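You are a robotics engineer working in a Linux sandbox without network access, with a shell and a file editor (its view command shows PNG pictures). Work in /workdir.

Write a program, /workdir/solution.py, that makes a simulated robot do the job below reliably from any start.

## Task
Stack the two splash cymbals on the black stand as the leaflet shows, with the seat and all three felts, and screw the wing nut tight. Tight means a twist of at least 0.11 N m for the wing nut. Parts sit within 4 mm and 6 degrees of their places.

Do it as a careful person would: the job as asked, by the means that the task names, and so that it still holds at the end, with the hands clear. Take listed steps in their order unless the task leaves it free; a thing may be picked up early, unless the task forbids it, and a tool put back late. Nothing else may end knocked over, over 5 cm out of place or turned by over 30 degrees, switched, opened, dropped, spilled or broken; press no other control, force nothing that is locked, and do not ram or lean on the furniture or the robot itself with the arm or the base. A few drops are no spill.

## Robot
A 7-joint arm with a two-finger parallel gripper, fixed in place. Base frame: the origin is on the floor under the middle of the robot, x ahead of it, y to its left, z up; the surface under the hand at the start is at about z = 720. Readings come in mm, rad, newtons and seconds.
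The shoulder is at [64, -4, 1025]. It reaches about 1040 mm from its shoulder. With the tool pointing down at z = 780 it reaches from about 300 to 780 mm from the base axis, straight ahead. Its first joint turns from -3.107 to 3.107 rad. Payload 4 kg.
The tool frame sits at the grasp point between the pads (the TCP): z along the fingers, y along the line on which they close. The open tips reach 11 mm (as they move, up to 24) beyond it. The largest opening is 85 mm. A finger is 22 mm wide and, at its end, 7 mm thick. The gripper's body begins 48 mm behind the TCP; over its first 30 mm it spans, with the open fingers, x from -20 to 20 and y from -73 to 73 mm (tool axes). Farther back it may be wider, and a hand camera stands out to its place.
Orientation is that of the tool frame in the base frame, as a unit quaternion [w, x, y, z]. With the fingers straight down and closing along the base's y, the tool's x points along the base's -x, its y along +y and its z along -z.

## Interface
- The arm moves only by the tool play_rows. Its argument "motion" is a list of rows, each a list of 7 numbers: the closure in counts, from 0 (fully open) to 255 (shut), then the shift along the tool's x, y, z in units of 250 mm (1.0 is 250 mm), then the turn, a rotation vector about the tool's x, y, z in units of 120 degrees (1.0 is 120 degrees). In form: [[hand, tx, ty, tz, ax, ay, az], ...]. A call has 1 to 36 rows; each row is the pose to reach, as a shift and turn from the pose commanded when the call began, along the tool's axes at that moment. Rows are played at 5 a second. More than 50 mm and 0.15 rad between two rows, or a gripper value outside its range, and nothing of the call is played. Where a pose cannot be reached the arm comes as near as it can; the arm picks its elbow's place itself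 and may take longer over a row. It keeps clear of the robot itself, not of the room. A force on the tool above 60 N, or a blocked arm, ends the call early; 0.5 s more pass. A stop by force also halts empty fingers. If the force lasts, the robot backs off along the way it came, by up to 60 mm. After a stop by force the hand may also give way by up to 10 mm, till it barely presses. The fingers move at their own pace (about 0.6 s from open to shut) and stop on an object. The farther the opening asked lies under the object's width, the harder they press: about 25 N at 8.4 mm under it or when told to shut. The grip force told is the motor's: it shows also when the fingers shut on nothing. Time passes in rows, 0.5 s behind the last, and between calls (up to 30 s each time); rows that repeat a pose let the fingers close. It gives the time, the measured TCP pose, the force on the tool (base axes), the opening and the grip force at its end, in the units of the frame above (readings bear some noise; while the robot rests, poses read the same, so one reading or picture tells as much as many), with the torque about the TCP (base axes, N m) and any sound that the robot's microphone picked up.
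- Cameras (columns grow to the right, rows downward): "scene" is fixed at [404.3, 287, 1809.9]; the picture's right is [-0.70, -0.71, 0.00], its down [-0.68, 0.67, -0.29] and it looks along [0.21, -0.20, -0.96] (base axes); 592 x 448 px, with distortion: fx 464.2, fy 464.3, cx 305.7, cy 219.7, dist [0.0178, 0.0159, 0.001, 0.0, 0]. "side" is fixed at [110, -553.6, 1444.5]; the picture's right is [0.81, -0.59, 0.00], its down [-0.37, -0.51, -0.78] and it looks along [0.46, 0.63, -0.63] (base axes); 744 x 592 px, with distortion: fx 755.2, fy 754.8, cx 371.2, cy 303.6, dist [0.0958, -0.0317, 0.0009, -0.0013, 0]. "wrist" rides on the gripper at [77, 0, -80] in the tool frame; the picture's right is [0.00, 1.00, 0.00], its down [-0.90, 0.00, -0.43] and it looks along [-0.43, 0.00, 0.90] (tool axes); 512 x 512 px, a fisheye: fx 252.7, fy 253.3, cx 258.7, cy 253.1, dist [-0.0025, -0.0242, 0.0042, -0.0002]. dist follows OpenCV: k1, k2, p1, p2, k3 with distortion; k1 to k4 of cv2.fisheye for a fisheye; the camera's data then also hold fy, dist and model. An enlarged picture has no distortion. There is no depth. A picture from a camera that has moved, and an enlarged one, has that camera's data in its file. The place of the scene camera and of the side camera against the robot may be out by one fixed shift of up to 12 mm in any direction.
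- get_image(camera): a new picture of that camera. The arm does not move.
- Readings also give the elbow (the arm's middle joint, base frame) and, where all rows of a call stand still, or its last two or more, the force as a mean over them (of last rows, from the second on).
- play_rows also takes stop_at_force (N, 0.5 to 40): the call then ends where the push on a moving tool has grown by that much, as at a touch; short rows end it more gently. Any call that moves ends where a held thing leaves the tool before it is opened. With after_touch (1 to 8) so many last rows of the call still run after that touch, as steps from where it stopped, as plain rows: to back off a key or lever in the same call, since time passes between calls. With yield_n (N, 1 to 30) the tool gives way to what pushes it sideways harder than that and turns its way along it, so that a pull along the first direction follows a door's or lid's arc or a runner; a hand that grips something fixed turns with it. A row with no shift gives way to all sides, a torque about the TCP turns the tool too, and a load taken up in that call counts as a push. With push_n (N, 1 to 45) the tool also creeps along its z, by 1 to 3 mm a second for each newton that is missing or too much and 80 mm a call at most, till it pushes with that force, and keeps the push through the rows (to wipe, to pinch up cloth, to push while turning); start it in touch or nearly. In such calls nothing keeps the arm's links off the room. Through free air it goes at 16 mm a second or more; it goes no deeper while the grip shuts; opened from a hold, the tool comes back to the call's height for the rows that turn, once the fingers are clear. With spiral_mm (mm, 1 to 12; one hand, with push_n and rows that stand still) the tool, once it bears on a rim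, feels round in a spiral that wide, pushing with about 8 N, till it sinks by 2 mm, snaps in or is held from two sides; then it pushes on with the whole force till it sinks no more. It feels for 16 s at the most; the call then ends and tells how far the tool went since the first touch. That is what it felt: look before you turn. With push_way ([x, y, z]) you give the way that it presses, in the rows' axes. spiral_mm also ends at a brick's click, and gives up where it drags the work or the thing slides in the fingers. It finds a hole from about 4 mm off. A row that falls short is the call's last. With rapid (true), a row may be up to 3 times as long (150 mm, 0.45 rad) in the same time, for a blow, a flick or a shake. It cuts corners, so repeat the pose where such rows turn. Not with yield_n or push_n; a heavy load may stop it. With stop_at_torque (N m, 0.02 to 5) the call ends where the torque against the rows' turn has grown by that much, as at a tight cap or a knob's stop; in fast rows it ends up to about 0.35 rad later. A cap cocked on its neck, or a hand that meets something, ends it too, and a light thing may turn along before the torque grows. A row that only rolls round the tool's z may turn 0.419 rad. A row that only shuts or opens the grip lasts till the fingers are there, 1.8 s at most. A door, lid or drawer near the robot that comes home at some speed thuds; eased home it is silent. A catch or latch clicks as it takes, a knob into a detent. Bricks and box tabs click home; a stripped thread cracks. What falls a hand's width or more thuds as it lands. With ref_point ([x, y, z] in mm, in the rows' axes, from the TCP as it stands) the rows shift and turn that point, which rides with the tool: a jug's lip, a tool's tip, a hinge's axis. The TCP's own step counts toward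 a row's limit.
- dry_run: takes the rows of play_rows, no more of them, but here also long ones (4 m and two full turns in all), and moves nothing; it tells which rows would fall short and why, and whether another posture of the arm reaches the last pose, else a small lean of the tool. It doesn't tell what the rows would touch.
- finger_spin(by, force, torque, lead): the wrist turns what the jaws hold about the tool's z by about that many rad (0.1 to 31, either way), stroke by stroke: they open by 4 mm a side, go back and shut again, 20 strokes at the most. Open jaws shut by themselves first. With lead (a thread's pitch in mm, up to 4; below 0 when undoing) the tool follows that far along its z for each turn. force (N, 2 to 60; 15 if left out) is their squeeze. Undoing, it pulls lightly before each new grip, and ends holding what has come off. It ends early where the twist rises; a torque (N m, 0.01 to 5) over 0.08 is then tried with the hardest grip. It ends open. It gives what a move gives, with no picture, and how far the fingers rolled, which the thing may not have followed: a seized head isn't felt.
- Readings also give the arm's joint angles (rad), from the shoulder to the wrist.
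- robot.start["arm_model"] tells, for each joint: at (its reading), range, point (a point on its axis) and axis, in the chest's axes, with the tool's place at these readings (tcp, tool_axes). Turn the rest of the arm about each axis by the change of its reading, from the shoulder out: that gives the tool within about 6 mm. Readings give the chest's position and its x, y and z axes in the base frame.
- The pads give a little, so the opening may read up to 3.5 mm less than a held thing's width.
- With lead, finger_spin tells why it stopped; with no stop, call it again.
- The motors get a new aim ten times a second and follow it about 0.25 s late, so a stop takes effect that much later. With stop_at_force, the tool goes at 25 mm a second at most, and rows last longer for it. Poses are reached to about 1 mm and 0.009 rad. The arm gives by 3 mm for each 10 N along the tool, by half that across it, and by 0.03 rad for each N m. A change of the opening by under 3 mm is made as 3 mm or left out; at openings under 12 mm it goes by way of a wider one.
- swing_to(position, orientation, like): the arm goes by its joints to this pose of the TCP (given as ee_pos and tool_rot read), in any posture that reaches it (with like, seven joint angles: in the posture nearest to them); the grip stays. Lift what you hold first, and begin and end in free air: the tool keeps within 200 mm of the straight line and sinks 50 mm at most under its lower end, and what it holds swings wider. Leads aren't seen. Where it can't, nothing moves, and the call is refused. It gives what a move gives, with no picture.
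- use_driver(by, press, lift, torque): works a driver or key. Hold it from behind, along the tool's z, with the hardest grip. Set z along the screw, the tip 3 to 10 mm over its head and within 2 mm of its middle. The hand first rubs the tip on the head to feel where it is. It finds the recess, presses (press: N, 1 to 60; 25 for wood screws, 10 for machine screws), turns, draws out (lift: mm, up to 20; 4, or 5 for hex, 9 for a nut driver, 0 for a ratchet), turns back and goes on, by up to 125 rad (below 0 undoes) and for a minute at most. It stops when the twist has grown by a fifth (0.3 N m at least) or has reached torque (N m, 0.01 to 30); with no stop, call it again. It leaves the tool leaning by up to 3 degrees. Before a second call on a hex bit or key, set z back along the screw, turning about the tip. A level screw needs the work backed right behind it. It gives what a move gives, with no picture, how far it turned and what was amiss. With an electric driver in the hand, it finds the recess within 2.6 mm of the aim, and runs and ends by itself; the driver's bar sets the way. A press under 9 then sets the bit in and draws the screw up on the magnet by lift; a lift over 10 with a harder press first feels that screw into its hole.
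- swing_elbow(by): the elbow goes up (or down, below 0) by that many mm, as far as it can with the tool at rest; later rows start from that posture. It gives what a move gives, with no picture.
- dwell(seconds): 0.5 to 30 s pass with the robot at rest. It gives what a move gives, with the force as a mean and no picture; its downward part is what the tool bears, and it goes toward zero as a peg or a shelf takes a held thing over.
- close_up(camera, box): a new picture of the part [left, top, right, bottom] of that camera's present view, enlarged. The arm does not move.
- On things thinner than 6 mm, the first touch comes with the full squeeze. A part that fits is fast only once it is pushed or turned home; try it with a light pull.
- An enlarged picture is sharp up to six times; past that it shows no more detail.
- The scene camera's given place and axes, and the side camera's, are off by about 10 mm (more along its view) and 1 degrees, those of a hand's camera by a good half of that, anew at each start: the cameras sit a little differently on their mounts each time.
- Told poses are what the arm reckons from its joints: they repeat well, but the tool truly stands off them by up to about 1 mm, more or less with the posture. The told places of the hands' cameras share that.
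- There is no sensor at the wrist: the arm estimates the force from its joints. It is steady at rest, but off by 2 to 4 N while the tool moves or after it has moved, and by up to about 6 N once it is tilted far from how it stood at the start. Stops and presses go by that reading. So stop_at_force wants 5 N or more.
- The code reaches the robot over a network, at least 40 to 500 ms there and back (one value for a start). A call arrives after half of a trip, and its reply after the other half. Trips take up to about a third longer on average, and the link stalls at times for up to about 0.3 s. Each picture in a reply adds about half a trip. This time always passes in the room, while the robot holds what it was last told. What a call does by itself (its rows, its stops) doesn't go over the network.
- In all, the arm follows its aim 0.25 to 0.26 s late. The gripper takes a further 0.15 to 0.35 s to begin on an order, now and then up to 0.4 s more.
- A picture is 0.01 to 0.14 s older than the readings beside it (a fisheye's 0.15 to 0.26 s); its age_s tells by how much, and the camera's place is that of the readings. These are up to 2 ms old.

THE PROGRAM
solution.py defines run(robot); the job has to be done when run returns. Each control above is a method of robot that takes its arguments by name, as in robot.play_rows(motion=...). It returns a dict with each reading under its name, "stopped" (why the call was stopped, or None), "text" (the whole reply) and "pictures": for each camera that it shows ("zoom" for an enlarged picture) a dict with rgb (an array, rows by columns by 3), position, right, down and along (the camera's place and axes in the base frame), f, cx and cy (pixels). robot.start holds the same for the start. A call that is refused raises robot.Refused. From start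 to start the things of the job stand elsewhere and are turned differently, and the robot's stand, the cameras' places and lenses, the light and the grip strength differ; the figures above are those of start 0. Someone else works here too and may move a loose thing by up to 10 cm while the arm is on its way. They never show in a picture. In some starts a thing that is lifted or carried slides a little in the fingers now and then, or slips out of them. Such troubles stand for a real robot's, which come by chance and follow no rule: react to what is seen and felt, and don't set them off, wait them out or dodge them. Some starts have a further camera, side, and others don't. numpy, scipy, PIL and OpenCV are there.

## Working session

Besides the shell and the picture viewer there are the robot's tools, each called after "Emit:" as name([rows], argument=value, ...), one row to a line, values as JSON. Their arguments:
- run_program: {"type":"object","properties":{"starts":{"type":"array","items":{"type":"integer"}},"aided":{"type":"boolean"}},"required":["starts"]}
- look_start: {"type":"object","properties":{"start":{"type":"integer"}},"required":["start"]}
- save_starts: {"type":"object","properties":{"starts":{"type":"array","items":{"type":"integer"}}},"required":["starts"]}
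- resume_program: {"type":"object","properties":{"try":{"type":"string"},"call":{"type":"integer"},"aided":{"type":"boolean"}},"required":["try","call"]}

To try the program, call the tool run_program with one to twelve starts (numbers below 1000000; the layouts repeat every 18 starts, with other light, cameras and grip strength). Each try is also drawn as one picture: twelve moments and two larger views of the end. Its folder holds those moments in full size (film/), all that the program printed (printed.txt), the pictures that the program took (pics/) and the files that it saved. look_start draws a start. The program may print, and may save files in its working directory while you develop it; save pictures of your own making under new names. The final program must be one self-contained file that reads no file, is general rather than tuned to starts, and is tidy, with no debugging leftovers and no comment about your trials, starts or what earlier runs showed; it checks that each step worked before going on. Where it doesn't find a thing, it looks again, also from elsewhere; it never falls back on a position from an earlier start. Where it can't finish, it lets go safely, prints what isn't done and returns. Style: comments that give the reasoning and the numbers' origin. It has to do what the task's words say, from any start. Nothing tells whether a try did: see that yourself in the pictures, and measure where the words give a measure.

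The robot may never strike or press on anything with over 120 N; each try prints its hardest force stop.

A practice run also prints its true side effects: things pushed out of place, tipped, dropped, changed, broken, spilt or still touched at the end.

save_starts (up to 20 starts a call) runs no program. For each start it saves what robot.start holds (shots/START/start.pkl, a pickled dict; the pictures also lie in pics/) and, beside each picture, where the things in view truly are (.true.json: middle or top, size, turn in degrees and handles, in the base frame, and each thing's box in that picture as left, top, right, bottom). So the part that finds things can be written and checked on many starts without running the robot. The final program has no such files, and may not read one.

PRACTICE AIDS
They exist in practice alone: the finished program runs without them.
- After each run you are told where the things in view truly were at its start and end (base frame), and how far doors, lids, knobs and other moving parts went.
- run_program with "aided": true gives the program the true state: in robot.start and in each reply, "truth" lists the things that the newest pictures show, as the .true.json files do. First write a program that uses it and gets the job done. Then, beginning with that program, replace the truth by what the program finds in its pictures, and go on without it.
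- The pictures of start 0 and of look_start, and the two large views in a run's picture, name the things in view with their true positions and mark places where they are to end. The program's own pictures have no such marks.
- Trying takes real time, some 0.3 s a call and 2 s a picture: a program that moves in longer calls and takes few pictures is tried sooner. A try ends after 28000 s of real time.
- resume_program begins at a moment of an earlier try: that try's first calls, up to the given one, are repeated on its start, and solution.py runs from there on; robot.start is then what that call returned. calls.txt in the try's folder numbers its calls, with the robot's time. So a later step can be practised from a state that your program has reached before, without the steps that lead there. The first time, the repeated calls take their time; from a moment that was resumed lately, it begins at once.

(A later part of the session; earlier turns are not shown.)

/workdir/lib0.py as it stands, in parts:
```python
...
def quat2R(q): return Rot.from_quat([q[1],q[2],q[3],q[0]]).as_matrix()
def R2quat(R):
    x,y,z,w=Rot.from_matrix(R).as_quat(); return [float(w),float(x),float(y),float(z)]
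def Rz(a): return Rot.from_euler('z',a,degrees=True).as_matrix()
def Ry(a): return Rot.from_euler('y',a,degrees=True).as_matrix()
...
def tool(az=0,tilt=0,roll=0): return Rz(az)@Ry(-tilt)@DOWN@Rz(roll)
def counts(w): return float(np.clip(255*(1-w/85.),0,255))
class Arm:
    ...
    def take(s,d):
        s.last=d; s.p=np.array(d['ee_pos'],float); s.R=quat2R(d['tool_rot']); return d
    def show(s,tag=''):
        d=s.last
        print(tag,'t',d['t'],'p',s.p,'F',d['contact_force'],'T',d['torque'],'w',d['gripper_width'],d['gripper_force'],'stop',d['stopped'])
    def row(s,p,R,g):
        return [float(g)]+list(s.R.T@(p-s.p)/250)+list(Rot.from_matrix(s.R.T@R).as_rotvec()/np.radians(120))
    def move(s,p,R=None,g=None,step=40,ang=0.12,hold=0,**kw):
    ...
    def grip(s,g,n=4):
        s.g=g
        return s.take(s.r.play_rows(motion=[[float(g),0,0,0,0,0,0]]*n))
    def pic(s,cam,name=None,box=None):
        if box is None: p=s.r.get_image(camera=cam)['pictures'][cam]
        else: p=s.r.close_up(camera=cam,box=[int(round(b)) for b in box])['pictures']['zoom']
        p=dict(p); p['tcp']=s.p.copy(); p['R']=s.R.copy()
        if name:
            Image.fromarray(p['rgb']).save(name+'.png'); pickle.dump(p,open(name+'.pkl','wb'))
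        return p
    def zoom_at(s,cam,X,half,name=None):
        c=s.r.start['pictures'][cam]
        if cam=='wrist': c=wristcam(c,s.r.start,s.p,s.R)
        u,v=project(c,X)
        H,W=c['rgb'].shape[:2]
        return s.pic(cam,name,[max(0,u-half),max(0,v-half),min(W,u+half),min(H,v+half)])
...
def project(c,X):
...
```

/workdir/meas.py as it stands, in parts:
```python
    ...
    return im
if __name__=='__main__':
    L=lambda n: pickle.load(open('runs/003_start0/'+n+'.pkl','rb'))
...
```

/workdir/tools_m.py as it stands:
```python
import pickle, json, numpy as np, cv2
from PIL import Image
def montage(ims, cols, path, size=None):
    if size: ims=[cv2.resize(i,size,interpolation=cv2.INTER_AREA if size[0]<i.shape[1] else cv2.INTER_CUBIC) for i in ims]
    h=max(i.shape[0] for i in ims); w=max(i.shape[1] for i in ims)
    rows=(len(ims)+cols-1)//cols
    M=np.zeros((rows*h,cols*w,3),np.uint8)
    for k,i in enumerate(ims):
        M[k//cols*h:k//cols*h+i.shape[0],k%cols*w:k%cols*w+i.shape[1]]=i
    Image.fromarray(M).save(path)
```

View /workdir/tmp/a.png

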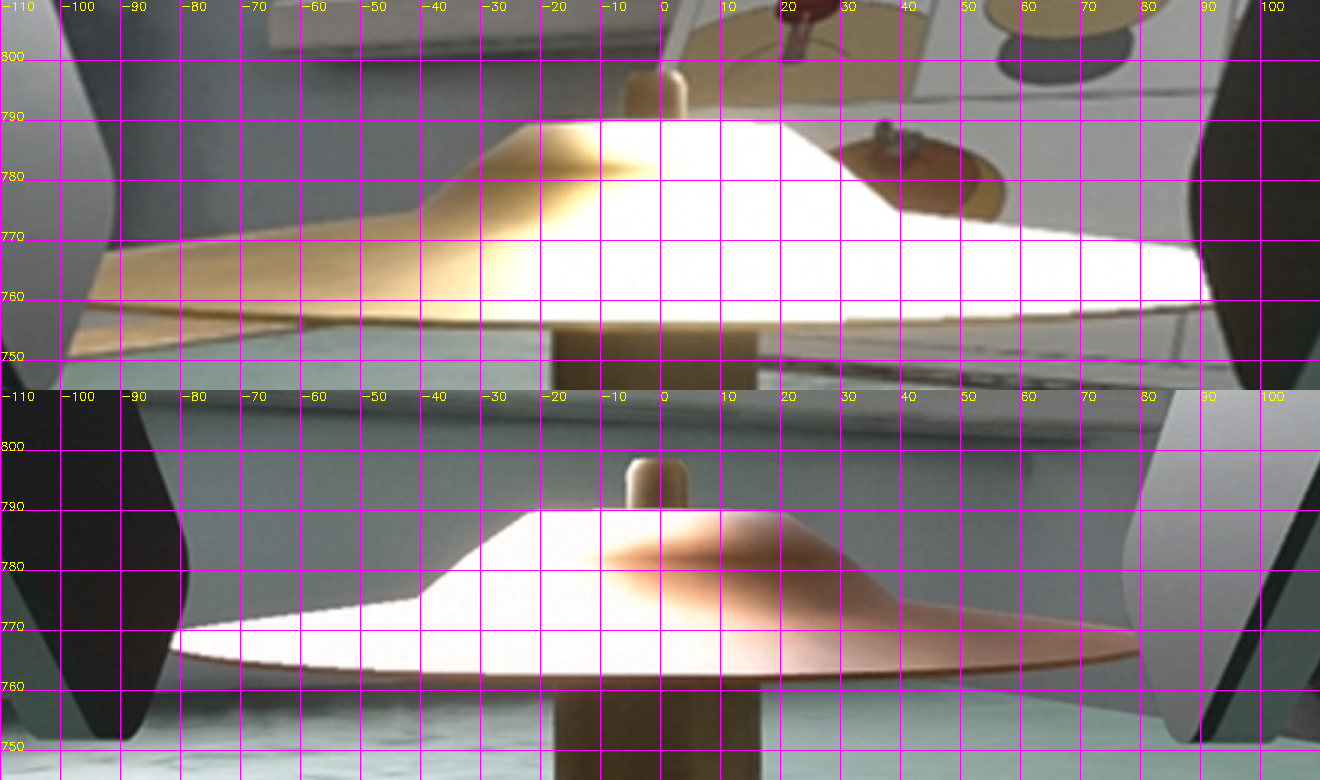

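View /workdir/tmp/b.png

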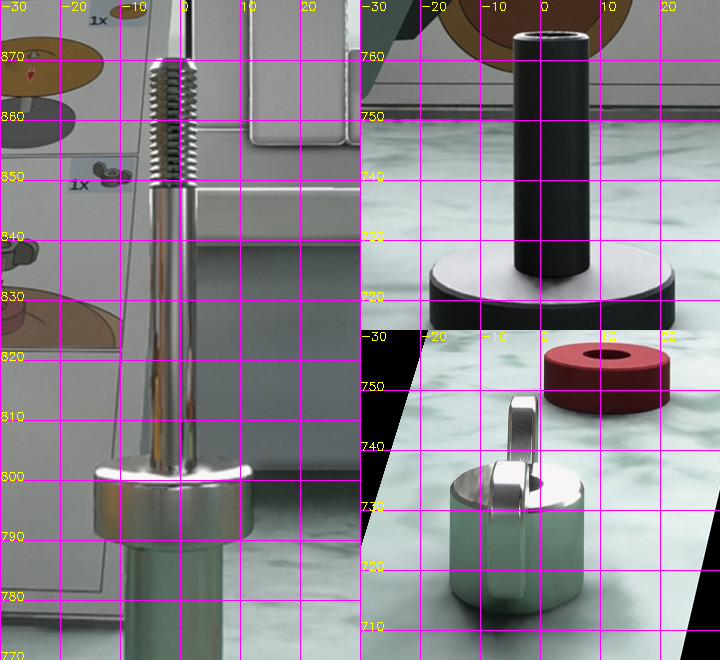

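```bash
cd /workdir; cat > exp.py <<'E'
def run(robot):
    a=Arm(robot)
    P=np.array([480,-120,930.])
    c=robot.start['pictures']['side']
    v=P+[0,0,60]-c['position']; v/=np.linalg.norm(v)
    z=np.array([0,0,-1.]); z-=v*(z@v); z/=np.linalg.norm(z)
    # tool z perpendicular to view; leaning towards the camera is avoided by using a sideways z
    z=z*0.5+np.cross(v,z)*-0.866
    if z[0]<0: z=z-2*(z@c['right'])*c['right']
    z-=v*(z@v); z/=np.linalg.norm(z)
    print(v,z)
    P=np.array([560,-200,950.])
    v=P-60*z-c['position']; v/=np.linalg.norm(v); z-=v*(z@v); z/=np.linalg.norm(z)
    for nm,x in (('yz',v),('xz',np.cross(v,z))):
        R=np.stack([x,np.cross(z,x),z],1)
        try: a.take(robot.swing_to(position=P.tolist(),orientation=R2quat(R)))
        except robot.Refused as e: print(e); continue
        a.show(nm); print(a.last['joint angles'])
        for g in ([0,100,140,190,255] if nm=='yz' else [255]):
            a.grip(g,6); a.show(str(g))
            a.zoom_at('side',P-50*z,100,f'{nm}{g}')
        a.pic('side',nm+'all')
E
cat lib0.py exp.py > solution.py
```

```text
(no output)
```

Emit:
run_program(starts=[0])

```text
start 0: the program ran to its end; ended at 31 s after 16 calls; force stops 0; side effects: none; picture: runs/004_start0/film.png
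truly, at the start (base frame, mm): cymbal stand middle [690.0, 80.0, 795.0], turned -91.0 degrees; cymbal seat middle [670.0, 208.0, 743.0], turned -92.0 degrees; cymbal felt middle [495.0, -203.0, 726.0], turned 57.0 degrees; large splash cymbal middle [677.0, 344.0, 780.0], turned -65.0 degrees; cymbal felt middle [743.0, -56.0, 726.0], turned 140.0 degrees; small splash cymbal middle [714.0, -256.0, 781.0], turned -92.0 degrees; cymbal felt middle [561.0, -40.0, 726.0], turned -74.0 degrees; wing nut middle [633.0, -94.0, 732.0], turned -151.0 degrees
truly, at the end (base frame, mm): cymbal stand middle [690.0, 80.0, 795.0], turned -91.0 degrees; cymbal seat middle [670.0, 208.0, 743.0], turned -92.0 degrees; cymbal felt middle [495.0, -203.0, 726.0], turned 57.0 degrees; large splash cymbal middle [677.0, 344.0, 780.0], turned -65.0 degrees; cymbal felt middle [743.0, -56.0, 726.0], turned 140.0 degrees; small splash cymbal middle [714.0, -256.0, 781.0], turned -92.0 degrees; cymbal felt middle [561.0, -40.0, 726.0], turned -74.0 degrees; wing nut middle [633.0, -94.0, 732.0], turned -151.0 degrees; cymbal rest middle [714.0, -256.0, 760.0], turned -92.0 degrees
[ 0.51  0.59 -0.62] [ 0.46 -0.8  -0.39]
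yz t 8.8 p [ 559.6 -200.1  950.5] F [-1.3, -0.5, 2.7] T [0.31, 0.2, 0.24] w 85.2 0.0 stop None
[0.337, 0.688, 0.248, 2.105, 1.691, 0.986, -0.473]
0 t 10.6 p [ 559.7 -200.   950.5] F [-1.3, -0.5, 2.7] T [0.32, 0.2, 0.23] w 85.2 0.0 stop None
100 t 13.4 p [ 559.8 -199.9  949.6] F [-1.4, -0.8, 2.4] T [0.12, 0.22, 0.33] w 52.0 0.0 stop None
140 t 16.2 p [ 559.8 -199.9  949.6] F [-1.4, -0.9, 2.4] T [0.13, 0.24, 0.34] w 38.0 0.0 stop None
190 t 18.9 p [ 559.8 -199.9  949.6] F [-1.4, -0.8, 2.5] T [0.14, 0.23, 0.33] w 22.0 0.1 stop None
255 t 21.7 p [ 559.8 -199.9  949.6] F [-1.4, -0.9, 2.4] T [0.14, 0.23, 0.33] w 0.0 19.6 stop None
xz t 27.9 p [ 559.9 -199.7  950.3] F [-1.0, -2.3, 3.1] T [0.16, 0.38, 0.51] w 0.0 19.1 stop None
[0.52, 0.731, 0.506, 2.11, 1.658, 0.824, 1.07]
255 t 29.8 p [ 559.7 -199.9  950.1] F [-1.0, -2.3, 3.1] T [0.15, 0.38, 0.5] w 0.0 19.0 stop None
```

```bash
cd /workdir; cat > m2.py <<'E'
from lib0 import *
from tools_m import *
L=lambda n: pickle.load(open('runs/004_start0/'+n+'.pkl','rb'))
def rect(p,ax,u0,u1,z0,z1,s,st=10):
    U,Z=np.meshgrid(np.arange(u0,u1,1/s),np.arange(z0,z1,1/s))
    X=p['tcp']+U[...,None]*p['R'][:,ax]+Z[...,None]*p['R'][:,2]
    uv=project(p,X).astype(np.float32)
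    im=cv2.remap(p['rgb'],uv[...,0],uv[...,1],cv2.INTER_CUBIC)
    im=(255*(im/255.)**0.6).astype(np.uint8)
    for z in range(z0,z1,st):
        cv2.line(im,(0,int((z-z0)*s)),(im.shape[1],int((z-z0)*s)),(255,0,255),1); cv2.putText(im,str(z),(0,int((z-z0)*s)),0,0.4,(255,255,0))
    for u in range(u0,u1,st):
        cv2.line(im,(int((u-u0)*s),0),(int((u-u0)*s),im.shape[0]),(255,0,255),1); cv2.putText(im,str(u),(int((u-u0)*s),10),0,0.4,(255,255,0))
    return im
montage([rect(L(n),1,-80,80,-140,40,3,20) for n in ['yz0','yz140','yz190','yz255']]+[rect(L('xzall'),0,-120,120,-320,40,1.5,40),rect(L('xz255'),0,-60,100,-140,40,3,20)],3,'tmp/a.png')
E
python3 m2.py
```

```text
(no output)
```

View /workdir/tmp/a.png

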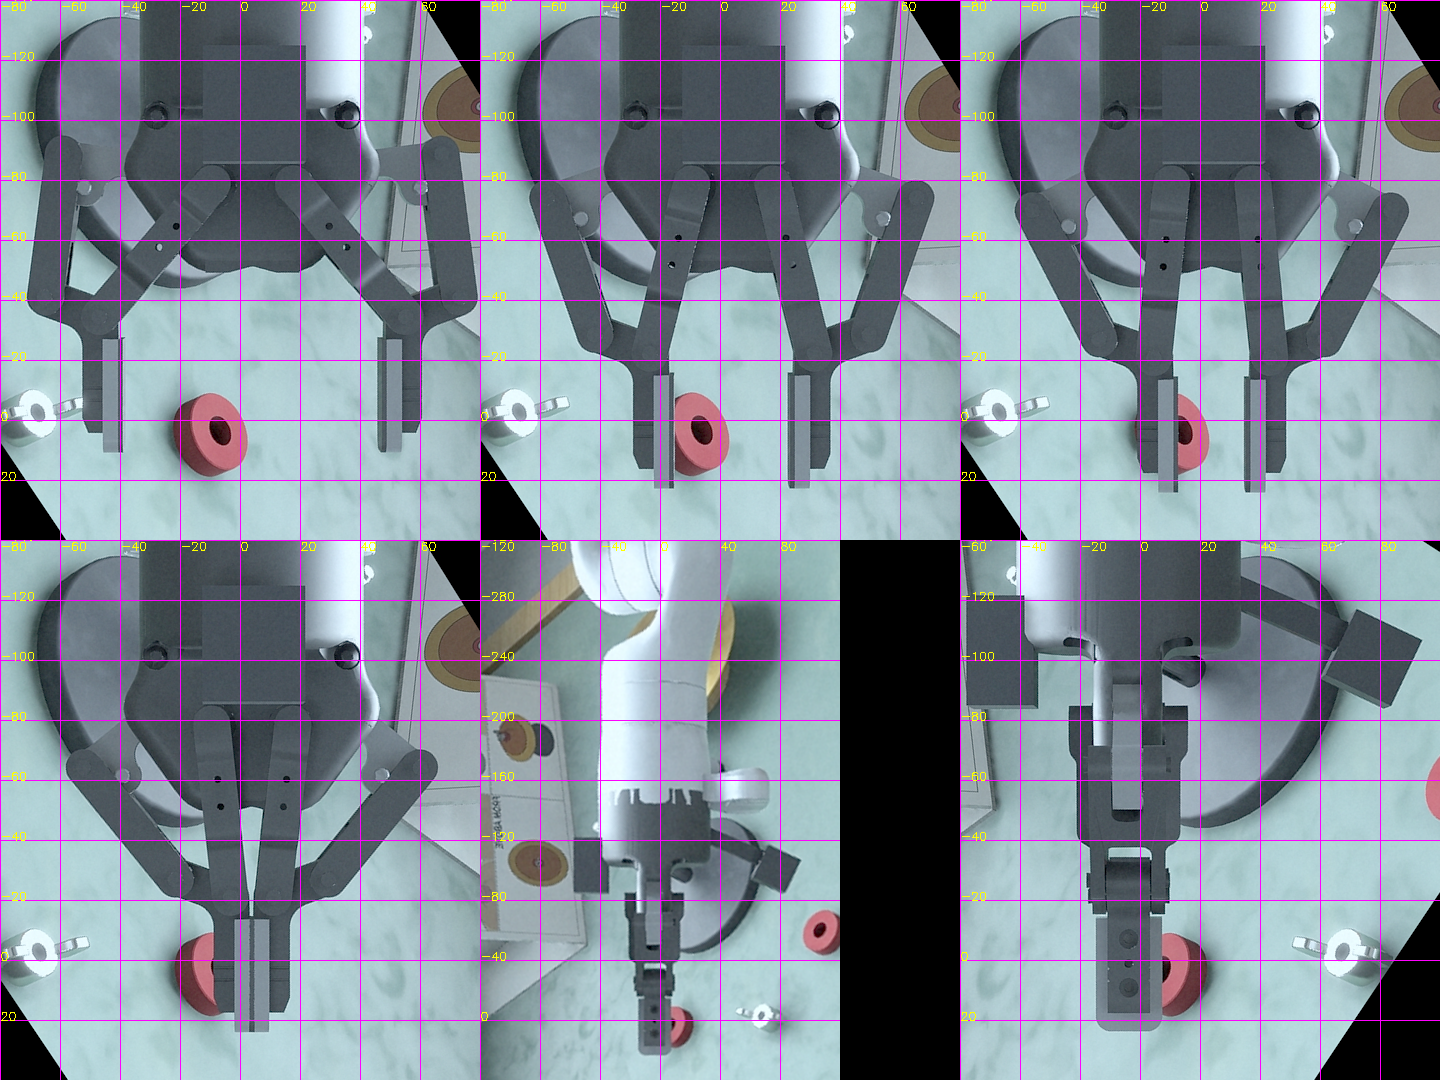

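```bash
cd /workdir; cat > exp.py <<'E'
def run(robot):
    a=Arm(robot)
    R=tool(0)
    S=np.array([690,80.])
    def go(xy,z,R=R,**k): return a.move([xy[0],xy[1],z],R,**k)
    nut=[633,-94]; go(nut,920); go(np.array(nut)+[50,0],770); a.zoom_at('wrist',[633,-94,735],55,'nut_top')
    go(nut,760); a.zoom_at('wrist',[633,-94,735],75,'nut_obl'); go(nut,920)
    go([760,-256],920); go([790,-256],830); a.zoom_at('wrist',[714,-256,791],60,'small_top'); go([760,-256],920)
    go(S+[77,0],920); a.zoom_at('wrist',[690,80,850],60,'stand_top')
    go(S,920); a.zoom_at('wrist',[690,80,840],60,'stand_obl');a.pic('wrist','stand_w')
    seat=np.array([670,208.])
    R2=tool(0,0,-20)
    go(seat+[70,0],920); go(seat+[70,0],830);a.zoom_at('wrist',[670,208,750],43,'seat_top')
    go(seat,830,g=counts(30)); a.zoom_at('wrist',[670,208,750],60,'seat_obl')
    go(seat,766,stop_at_force=8); a.show('down')
    a.grip(255,5); a.show('grip')
    go(seat,850); go(seat,930); a.show('up')
    a.zoom_at('wrist',a.p-[0,0,25],70,'seat_hand')
    go(S,935); go(S,925); a.show('over')
    a.zoom_at('wrist',a.p-[0,0,40],75,'seat_over'); a.zoom_at('side',[690,80,880],62,'seat_side')
    d=go(S,905,step=4,stop_at_force=6); a.show('in')
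    a.zoom_at('side',[690,80,880],62,'seat_side2')
    if d['stopped']:
        d=a.take(robot.play_rows(motion=[[255,0,0,0,0,0,0]]*3,push_n=8,spiral_mm=4)); print(d['text'])
    d=go(a.p,840,step=5,stop_at_force=6); a.show('in2')
    a.grip(counts(30),5); a.show('open')
    go(a.p,930)
    a.zoom_at('wrist',[690,80,840],60,'stand_seat')
    f=np.array([561,-40.])
    go(f+[60,0],930,g=counts(60)); go(f+[60,0],790); a.zoom_at('wrist',[561,-40,730],50,'felt_top')
    go(f,790); go(f,745,stop_at_force=8); a.show('down')
    a.grip(counts(33),5); a.show('grip')
    go(f,920);  a.zoom_at('wrist',a.p-[0,0,15],70,'felt_hand')
    go(S,920); a.zoom_at('wrist',a.p-[0,0,30],75,'felt_over')
    d=go(S,825,step=5,stop_at_force=6); a.show('in')
    a.zoom_at('side',[690,80,840],62,'felt_side')
    a.grip(counts(55),5); go(a.p,930)
    a.zoom_at('wrist',[690,80,840],60,'stand_felt')
    print(robot.get_image(camera='wrist').get('truth'))
E
cat lib0.py exp.py > solution.py
```

```text
(no output)
```

Emit:
run_program(starts=[0], aided=true)

```text
start 0: the program ran to its end; ended at 70 s after 51 calls; force stops 0; side effects: none; picture: runs/005_start0/film.png
truly, at the start (base frame, mm): cymbal stand middle [690.0, 80.0, 795.0], turned -91.0 degrees; cymbal seat middle [670.0, 208.0, 743.0], turned -92.0 degrees; cymbal felt middle [495.0, -203.0, 726.0], turned 57.0 degrees; large splash cymbal middle [677.0, 344.0, 780.0], turned -65.0 degrees; cymbal felt middle [743.0, -56.0, 726.0], turned 140.0 degrees; small splash cymbal middle [714.0, -256.0, 781.0], turned -92.0 degrees; cymbal felt middle [561.0, -40.0, 726.0], turned -74.0 degrees; wing nut middle [633.0, -94.0, 732.0], turned -151.0 degrees
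truly, at the end (base frame, mm): cymbal stand middle [690.0, 80.0, 796.0], turned -91.0 degrees; cymbal seat middle [691.0, 80.0, 828.0], turned -92.0 degrees; cymbal felt middle [495.0, -203.0, 726.0], turned 57.0 degrees; large splash cymbal middle [677.0, 344.0, 780.0], turned -65.0 degrees; cymbal felt middle [743.0, -56.0, 726.0], turned 140.0 degrees; small splash cymbal middle [714.0, -256.0, 781.0], turned -92.0 degrees; cymbal felt middle [539.0, 24.0, 726.0], turned -67.0 degrees; wing nut middle [633.0, -94.0, 732.0], turned -151.0 degrees; cymbal rest middle [677.0, 344.0, 760.0], turned -65.0 degrees; leaflet middle [978.0, 298.0, 853.0], turned -95.0 degrees; cymbal rest middle [714.0, -256.0, 760.0], turned -92.0 degrees
1.5, 0.4] T [0.12, -0.05, -0.11] w 12.3 24.5 stop None
in t 39.5 p [690.2  79.8 904.7] F [-0.5, -0.4, 0.7] T [-0.15, -0.1, -0.15] w 12.3 25.3 stop None
in2 t 43.4 p [690.   79.9 850.5] F [1.8, 0.0, 1.1] T [-0.01, 0.08, -0.18] w 12.3 24.3 stop stopped in row 13: the force on the tool changed by as much as was asked; the commanded pose now lies on the row's line, as far along as the tool got
open t 45.4 p [690.   80.  850.5] F [2.1, 0.0, 0.6] T [0.0, 0.08, -0.18] w 30.4 0.0 stop None
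down t 53.7 p [560.7 -40.  745.3] F [0.0, -0.6, 0.8] T [-0.21, -0.15, -0.21] w 60.5 0.0 stop None
grip t 55.8 p [560.6 -39.9 745.3] F [-0.1, -0.6, 0.8] T [-0.19, -0.16, -0.21] w 33.1 0.1 stop None
in t 64.5 p [690.   80.3 836.2] F [1.5, -0.5, 1.7] T [-0.28, 0.35, -0.14] w 33.1 0.4 stop stopped in row 19: the force on the tool changed by as much as was asked; the commanded pose now lies on the row's line, as far along as the tool got
[{'name': 'cymbal stand', 'centre': [690.0, 80.0, 796.0], 'size': [140.0, 140.0, 151.0], 'yaw': -91.0, 'tilt': 0, 'foot_top_z': [720.0, 871.0]}, {'name': 'cymbal seat', 'centre': [691.0, 80.0, 828.0], 'size': [40.0, 40.0, 46.0], 'yaw': -92.0, 'tilt': 0, 'foot_top_z': [805.0, 851.0]}, {'name': 'cymbal felt', 'centre': [495.0, -203.0, 726.0], 'size': [38.0, 38.0, 13.0], 'yaw': 57.0, 'tilt': 0, 'foot_top_z': [720.0, 733.0]}, {'name': 'large splash cymbal', 'centre': [677.0, 344.0, 780.0], 'size': [200.0, 200.0, 23.0], 'yaw': -65.0, 'tilt': 0, 'foot_top_z': [768.0, 791.0]}, {'name': 'cymbal felt', 'centre': [743.0, -56.0, 726.0], 'size': [38.0, 38.0, 13.0], 'yaw': 140.0, 'tilt': 0, 'foot_top_z': [720.0, 733.0]}, {'name': 'small splash cymbal', 'centre': [714.0, -256.0, 781.0], 'size': [152.0, 152.0, 20.0], 'yaw': -92.0, 'tilt': 0, 'foot_top_z': [771.0, 791.0]}, {'name': 'cymbal felt', 'centre': [539.0, 24.0, 726.0], 'size': [38.0, 38.0, 13.0], 'yaw': -67.0, 'tilt': 0, 'foot_top_z': [720.0, 733.0]}, {'name': 'wing nut', 'centre': [633.0, -94.0, 732.0], 'size': [51.0, 22.0, 25.0], 'yaw': -151.0, 'tilt': 0, 'foot_top_z': [720.0, 745.0]}, {'name': 'cymbal rest', 'centre': [677.0, 344.0, 760.0], 'size': [100.0, 100.0, 80.0], 'yaw': -65.0, 'tilt': 0, 'foot_top_z': [720.0, 800.0]}, {'name': 'leaflet', 'centre': [978.0, 298.0, 853.0], 'size': [420.0, 193.0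, 265.0], 'yaw': -95.0, 'tilt': 0, 'foot_top_z': [720.0, 985.0]}, {'name': 'cymbal rest', 'centre': [714.0, -256.0, 760.0], 'size': [100.0, 100.0, 80.0], 'yaw': -92.0, 'tilt': 0, 'foot_top_z': [720.0, 800.0]}]
```

```bash
cd /workdir; head -8 runs/005_start0/printed.txt | cut -c1-200; python3 -c "
from tools_m import *
L=lambda n: np.array(Image.open('runs/005_start0/'+n+'.png'))[:512,-512:] 
montage([L(n) for n in ['nut_top','nut_obl','small_top','stand_top','stand_obl','seat_top','seat_obl','seat_hand','seat_over','stand_seat','felt_top','stand_w']],4,'tmp/a.png',(440,440))
"
```

```text
down t 29.6 p [669.7 207.9 766. ] F [1.3, 0.2, 1.1] T [-0.15, 0.09, -0.05] w 30.0 0.2 stop None
grip t 31.8 p [669.6 208.2 765.9] F [0.6, -1.0, -0.1] T [-0.01, 0.08, -0.08] w 12.3 24.9 stop None
up t 34.1 p [668.6 208.6 929.8] F [1.4, -0.6, -1.5] T [0.09, 0.16, -0.37] w 12.3 25.0 stop None
over t 36.8 p [690.1  80.5 925.1] F [0.4, -1.5, 0.4] T [0.12, -0.05, -0.11] w 12.3 24.5 stop None
in t 39.5 p [690.2  79.8 904.7] F [-0.5, -0.4, 0.7] T [-0.15, -0.1, -0.15] w 12.3 25.3 stop None
in2 t 43.4 p [690.   79.9 850.5] F [1.8, 0.0, 1.1] T [-0.01, 0.08, -0.18] w 12.3 24.3 stop stopped in row 13: the force on the tool changed by as much as was asked; the commanded pose now lies on the 
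open t 45.4 p [690.   80.  850.5] F [2.1, 0.0, 0.6] T [0.0, 0.08, -0.18] w 30.4 0.0 stop None
down t 53.7 p [560.7 -40.  745.3] F [0.0, -0.6, 0.8] T [-0.21, -0.15, -0.21] w 60.5 0.0 stop None
```

View /workdir/tmp/a.png

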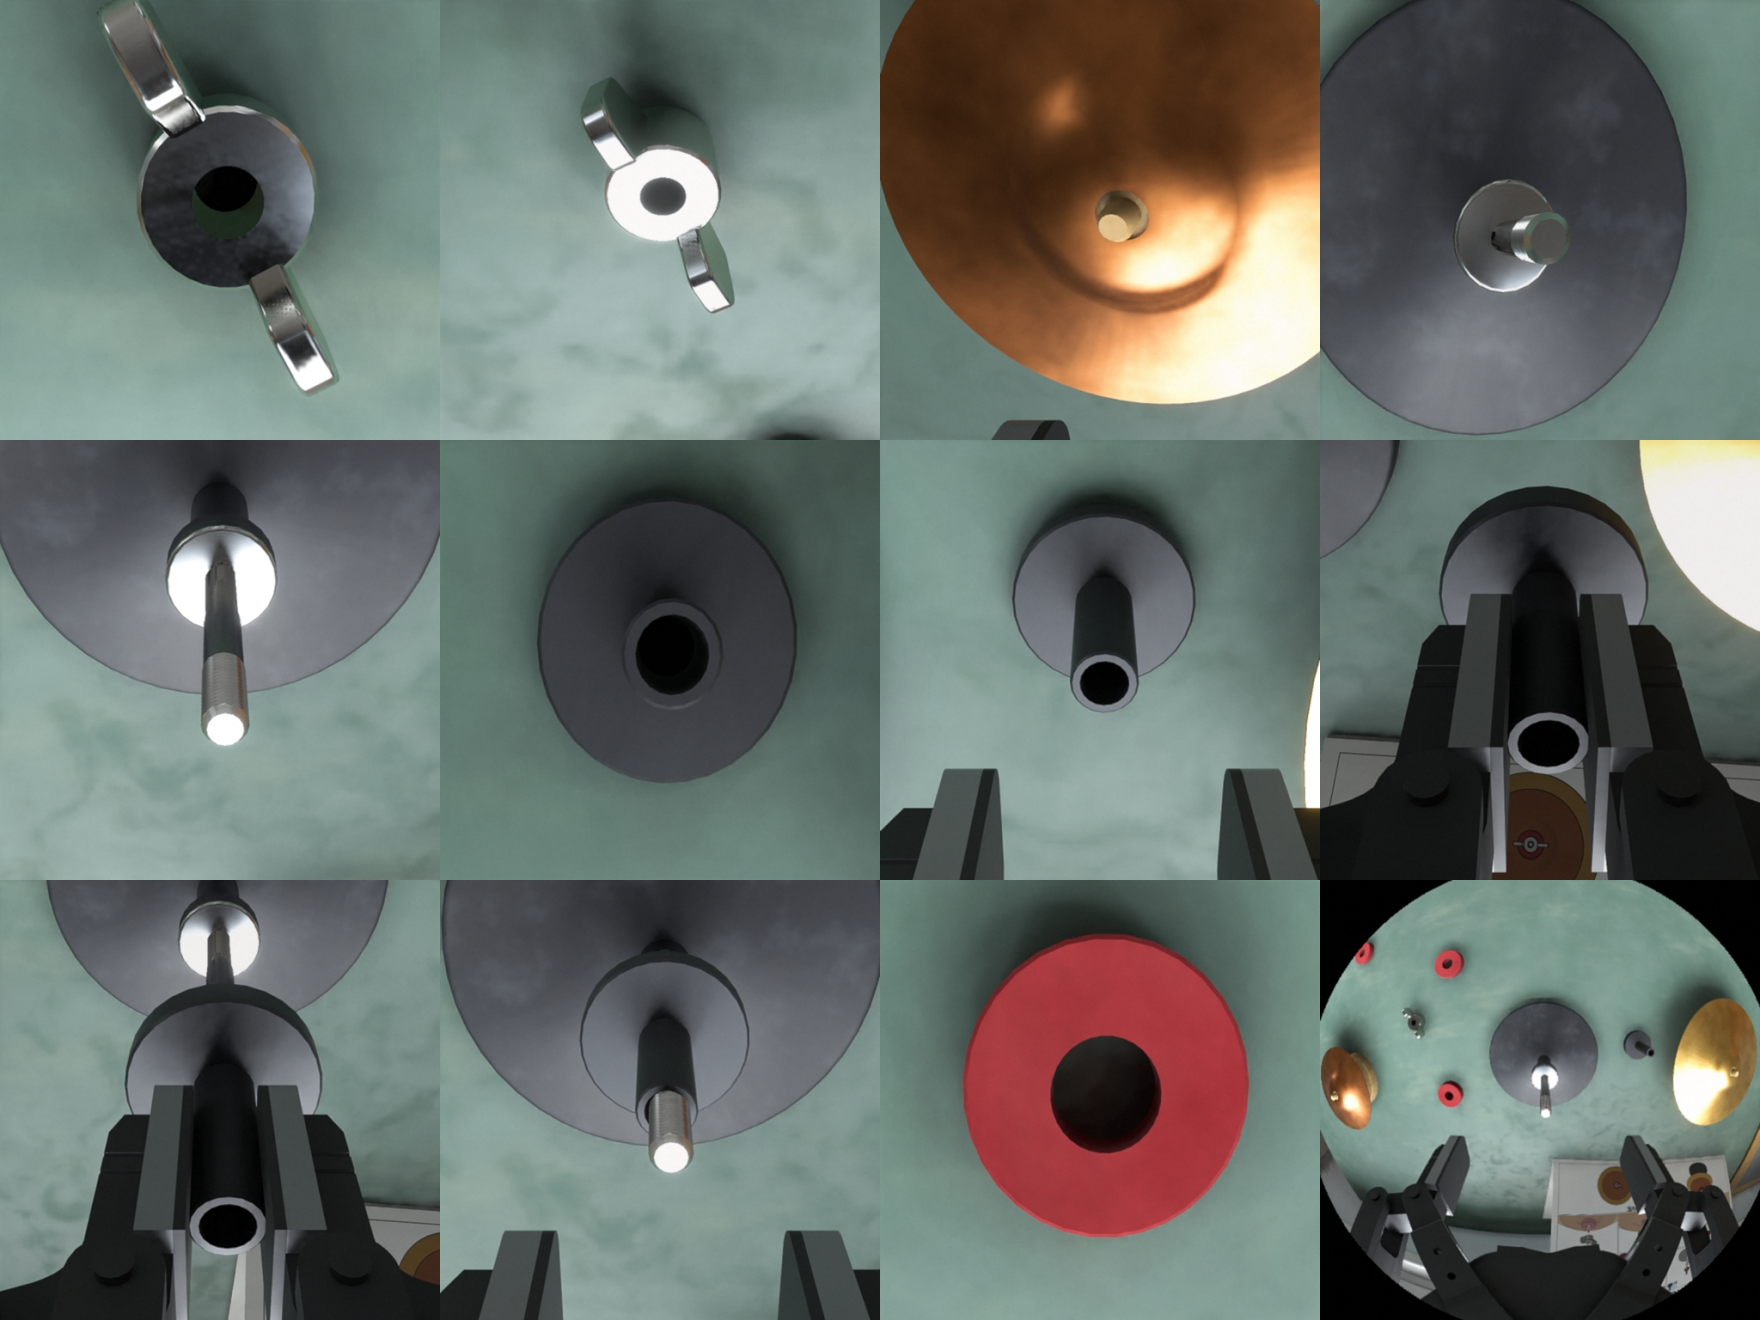

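```bash
cd /workdir; cat > m3.py <<'E'
from lib0 import *
from tools_m import *
L=lambda n: pickle.load(open('runs/005_start0/'+n+'.pkl','rb'))
def top(p,C,hw,s,st=5):
    U,V=np.meshgrid(np.arange(-hw,hw,1/s),np.arange(-hw,hw,1/s))
    X=np.array(C)+U[...,None]*[0,1,0]+V[...,None]*[1,0,0]
    uv=project(p,X).astype(np.float32)
    im=cv2.remap(p['rgb'],uv[...,0],uv[...,1],cv2.INTER_CUBIC)
    for u in range(-hw,hw,st):
        k=int((u+hw)*s)
        im[k,::4]=(255,0,255); im[::4,k]=(255,0,255)
        cv2.putText(im,str(u),(k,10),0,0.35,(255,255,0));cv2.putText(im,str(u),(0,k),0,0.35,(255,255,0))
    return im
if __name__=='__main__':
    montage([top(L('nut_top'),[633,-94,737],30,8),top(L('small_top'),[714,-256,791],15,16),top(L('felt_top'),[561,-40,732.7],20,12),top(L('seat_obl'),[670,208,766],10,24,2),top(L('stand_obl'),[690,80,871],10,24,2),top(L('nut_obl'),[633,-94,737],30,8)],3,'tmp/a.png')
E
python3 m3.py
cat >> lib0.py <<'E'
class Kin:
    def __init__(s,start):
        m=start['arm_model']; c=np.array(start['chest position']); A=np.array(start['chest axes']).T
        s.q0=np.array(m['at']); s.lim=np.array(m['range'])
        s.pt=np.array(m['point'])@A.T+c; ax=np.array(m['axis'])@A.T; s.ax=ax/np.linalg.norm(ax,axis=1)[:,None]
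        s.p0=np.array(start['ee_pos']); s.R0=quat2R(start['tool_rot'])
        s.K=[np.array([[0,-a[2],a[1]],[a[2],0,-a[0]],[-a[1],a[0],0]]) for a in s.ax]
    def fk(s,q):
        R=np.eye(3); t=np.zeros(3); P=[];W=[]
        for i in range(7):
            P.append(R@s.pt[i]+t); W.append(R@s.ax[i]); d=q[i]-s.q0[i]; K=s.K[i]
            E=np.eye(3)+np.sin(d)*K+(1-np.cos(d))*K@K
            t=t+R@(s.pt[i]-E@s.pt[i]); R=R@E
        return R@s.p0+t,R@s.R0,np.array(P),np.array(W)
    def ik(s,p,R,q,it=60):
        q=np.array(q,float)
        for _ in range(it):
            pp,RR,P,W=s.fk(q)
            e=np.r_[(p-pp)/300,Rot.from_matrix(R@RR.T).as_rotvec()]
            if np.linalg.norm(e)<1e-3: return q
            J=np.vstack([np.cross(W,pp-P).T/300,W.T])
            dq=J.T@np.linalg.solve(J@J.T+1e-3*np.eye(6),e); dq*=min(1,0.4/np.abs(dq).max())
            q=np.clip(q+dq,s.lim[:,0]+.05,s.lim[:,1]-.05)
        return None
def side_tool(psi,pitch,flip):
    """tool pointing along azimuth psi, pitch degrees below level, jaws one above the other; flip=+1: camera on the left"""
    return Rz(psi)@Ry(pitch)@np.array([[0,0,1.],[flip,0,0],[0,flip,0]])
E
python3 - <<'E'
from lib0 import *
st=pickle.load(open('shots/0/start.pkl','rb')); k=Kin(st)
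for C,r,z,nm in (([677,344],100,775,'L'),([714,-256],76,775,'s'),([690,80],100,850,'st')):
  for psi in (-60,-30,0,30,60):
    for flip in (1,-1):
        R=side_tool(psi,15 if nm!='st' else 0,flip); p=np.array([C[0],C[1],z])-r*np.array([np.cos(np.radians(psi)),np.sin(np.radians(psi)),0])
        w=p-310*R[:,2]; q1=-np.arctan2(w[1],w[0]-60)*k.ax[0][2]*-1
        q=k.ik(p,R,[q1,0.6,0,2.2,0,-1,flip*1.5])
        print(nm,psi,flip,q, None if q is None else k.fk(q)[2][[3,5]].ravel())
E
```

```text
L -60 1 None None
L -60 -1 None None
L -30 1 [ 1.18  1.39  0.17  1.1  -1.92 -1.3   2.27] [ 221.73  380.83 1101.08  331.18  542.7   854.77]
L -30 -1 [ 1.16  1.39  0.11  1.09 -1.88 -1.34 -0.88] [ 231.37  376.51 1101.51  331.87  543.78  855.  ]
L 0 1 [ 1.05  1.22  0.07  1.89 -1.03 -1.24  1.57] [ 260.79  340.4  1169.16  278.17  343.08  855.26]
L 0 -1 [ 1.01  1.22  0.01  1.88 -1.02 -1.28 -1.54] [ 274.21  331.96 1169.57  278.25  344.33  855.44]
L 30 1 [ 0.51  1.25  0.03  2.19  0.03 -1.61  1.55] [ 412.13  189.89 1155.45  332.07  143.84  854.92]
L 30 -1 [ 0.48  1.25 -0.01  2.18  0.04 -1.61 -1.55] [ 417.42  179.66 1155.57  331.49  144.97  855.14]
L 60 1 [-0.    1.22  0.01  1.85  1.07 -1.28  1.5 ] [ 455.6    -5.78 1168.48  478.37   -1.81  854.93]
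L 60 -1 [-0.04  1.22 -0.05  1.85  1.08 -1.23 -1.61] [ 455.19  -21.78 1168.09  477.3    -1.12  855.15]
s -60 1 [ 0.22  1.24  0.11  1.67 -1.31 -1.14  1.77] [ 450.3    81.22 1159.8   525.79   68.17  854.88]
s -60 -1 [ 0.18  1.24  0.05  1.67 -1.29 -1.19 -1.35] [ 452.98   65.39 1160.66  526.92   68.75  855.1 ]
s -30 1 [-0.19  1.23  0.03  2.1  -0.31 -1.49  1.48] [ 449.59  -78.93 1163.29  388.98  -69.37  854.94]
s -30 -1 [-0.22  1.23 -0.01  2.1  -0.3  -1.5  -1.62] [ 446.94  -90.76 1163.48  389.66  -68.3   855.15]
s 0 1 [-0.72  1.22  0.03  1.97  0.73 -1.37  1.58] [ 352.85 -265.84 1168.89  339.14 -256.85  854.91]
s 0 -1 [-0.76  1.22 -0.02  1.97  0.74 -1.34 -1.52] [ 342.9  -276.43 1168.82  339.21 -255.58  855.13]
s 30 1 [-0.96  1.31 -0.05  1.34  1.63 -1.25  1.07] [ 288.45 -336.7  1132.6   389.83 -444.12  855.06]
s 30 -1 [-1.    1.32 -0.11  1.35  1.68 -1.2  -2.08] [ 276.66 -344.63 1131.87  389.23 -442.99  855.29]
s 60 1 None None
s 60 -1 None None
st -60 1 [ 0.91  1.4   0.25  1.09 -1.99 -1.59  2.26] [ 318.94  324.46 1093.66  484.39  434.    849.8 ]
st -60 -1 [ 0.89  1.4   0.2   1.09 -1.95 -1.62 -0.89] [ 326.93  317.63 1094.94  485.56  434.65  850.01]
st -30 1 [ 0.87  1.23  0.09  1.92 -1.36 -1.49  1.55] [ 321.59  298.88 1163.76  335.04  283.9   850.01]
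st -30 -1 [ 0.82  1.23  0.03  1.91 -1.34 -1.55 -1.58] [ 334.75  286.43 1164.6   335.69  284.99  850.2 ]
st 0 1 [ 0.57  1.39  0.24  2.38 -0.56 -1.99  1.05] [ 412.27  217.78 1099.62  280.7    79.14  849.98]
st 0 -1 [ 0.57  1.39  0.24  2.38 -0.56 -1.99 -2.09] [ 412.56  216.86 1100.9   280.7    80.41  850.22]
st 30 1 [-0.37  1.27  0.07  2.19  0.95 -1.82  1.79] [ 433.84 -149.56 1147.59  335.91 -125.43  849.8 ]
st 30 -1 [-0.41  1.27  0.02  2.19  0.97 -1.77 -1.31] [ 426.53 -166.4  1147.95  335.31 -124.31  850.03]
st 60 1 [-0.63  1.28 -0.09  1.52  1.68 -1.52  1.23] [ 382.75 -241.99 1145.1   486.01 -274.89  849.97]
st 60 -1 [-0.67  1.29 -0.15  1.53  1.71 -1.47 -1.92] [ 373.97 -253.94 1143.7   484.88 -274.27  850.22]
```

View /workdir/tmp/a.png

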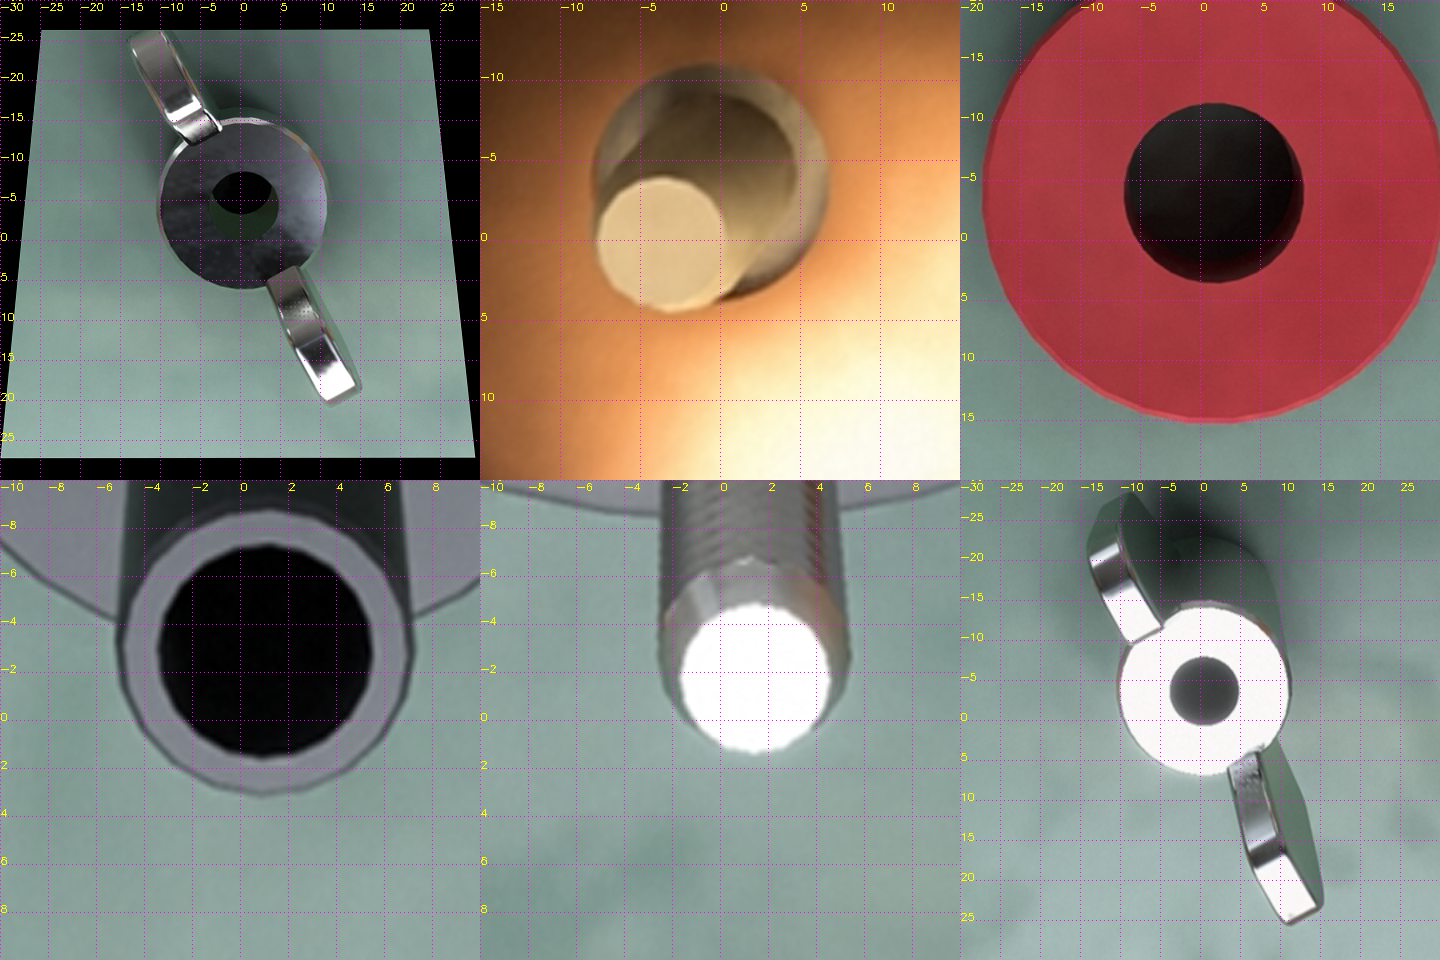

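```bash
cd /workdir; cat >> lib0.py <<'E'
def truth(a,name,near=None):
    t=a.r.get_image(camera='scene')['truth']+a.r.get_image(camera='wrist')['truth']
    t=[x for x in t if x['name']==name]
    if near is not None: t.sort(key=lambda x:np.linalg.norm(np.array(x['centre'][:2])-near[:2]))
    return t[0]
def tell(a,*names):
    t=a.r.get_image(camera='scene')['truth']
    for x in t:
        if any(n in x['name'] for n in names): print('   ',x['name'],x['centre'],'tilt',x['tilt'],'yaw',x['yaw'],x['foot_top_z'])
E
cat > exp.py <<'E'
S=np.array([690.3,80.])
def go(a,xy,z,R=tool(0),**k): return a.move([xy[0],xy[1],z],R,**k)
def seat(a):
    seat=np.array([670,208.])
    go(a,seat,940,g=counts(30)); go(a,seat,830); go(a,seat,766,step=10); a.grip(255,5); a.show('grip')
    go(a,seat,930); go(a,S,925); go(a,S,849,step=5,stop_at_force=6); a.show('in')
    a.grip(counts(30),5); go(a,a.p,930)
def felt(a,f,z):
    go(a,f,930,g=counts(60)); go(a,f,780); go(a,f,760)
    f=np.array(truth(a,'cymbal felt',np.array(f))['centre'][:2]); go(a,a.p,780); go(a,f,780)
    go(a,f,745,step=10); a.grip(counts(30),5); a.show('felt grip')
    go(a,f,920); go(a,S,905,step=20); go(a,S,z,step=5,stop_at_force=6); a.show('felt in')
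    a.grip(counts(50),5); go(a,a.p,930); tell(a,'felt','stand')
def pinch_pose(r,drop,alpha,psi,flip,inset=21):
    """hole in tool frame and the tool's rotation with the cymbal tipped by alpha"""
    R=side_tool(psi,alpha-7.3,flip); u=Rz(psi)@[1,0,0]
    Rc=Rz(psi)@Ry(alpha)
    rim=Rc@np.array([-r,0,-drop])
    tcp=rim-(24-inset)*R[:,2]
    return R,tcp,Rc
def cymbal(a,k,C,r,drop,alpha,psi,flip,psi2,zend,tag):
    R,off,Rc=pinch_pose(r,drop,alpha,psi,flip); u=Rz(psi)@[1,0,0]
    hole=np.array([C[0],C[1],790.])+16*u+Rc@[-16,0,0]
    p=hole+off
    w=2*(p[2]-(790-drop)+6); print('open',w,p)
    pre=p-45*R[:,2]; hi=pre+[0,0,150]
    wr=hi-310*R[:,2]
    q=k.ik(hi,R,[np.arctan2(wr[1],wr[0]-60),0.6,0,2.2,0,-1,flip*1.5]); print(q)
    a.take(a.r.swing_to(position=hi.tolist(),orientation=R2quat(R),like=q.tolist())); a.show('hi')
    a.move(pre,R,g=counts(w)); a.show('pre'); print(a.last['joint angles'])
    a.pic('wrist',tag+'_pre')
    a.move(p,R,step=8,stop_at_force=8); a.show('at'); a.zoom_at('side',p+30*u,90,tag+'_at')
    g0=a.g
    a.g=255; a.take(a.r.play_rows(motion=[a.row(p,R,g) for g in list(np.linspace(g0,255,8))+[255]*3])); a.show('shut'); tell(a,'splash','rest')
    a.zoom_at('side',p+30*u,90,tag+'_shut')
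    a.move(p+[0,0,30],R,step=6); a.show('lift'); tell(a,'splash','rest')
    a.move(p+[0,0,130],R,step=20); a.pic('wrist',tag+'_held'); tell(a,'splash')
    R2,off2,_=pinch_pose(r,drop,alpha,psi2,flip)
    T=np.array([S[0],S[1],910.])+off2
    a.move(T,R2,step=25); a.show('over'); print(a.last['joint angles']); tell(a,'splash')
    a.pic('wrist',tag+'_over'); a.zoom_at('scene',[S[0],S[1],890],60,tag+'_sc'); a.zoom_at('side',[S[0],S[1],880],90,tag+'_sd')
def run(robot):
    a=Arm(robot); k=Kin(robot.start)
    seat(a); felt(a,[561,-40],833)
    go(a,[560,200],1000)
    cymbal(a,k,[677,344],100,21.8,12,0,1,-25,845,'L')
E
cat lib0.py exp.py > solution.py
```

```text
(no output)
```

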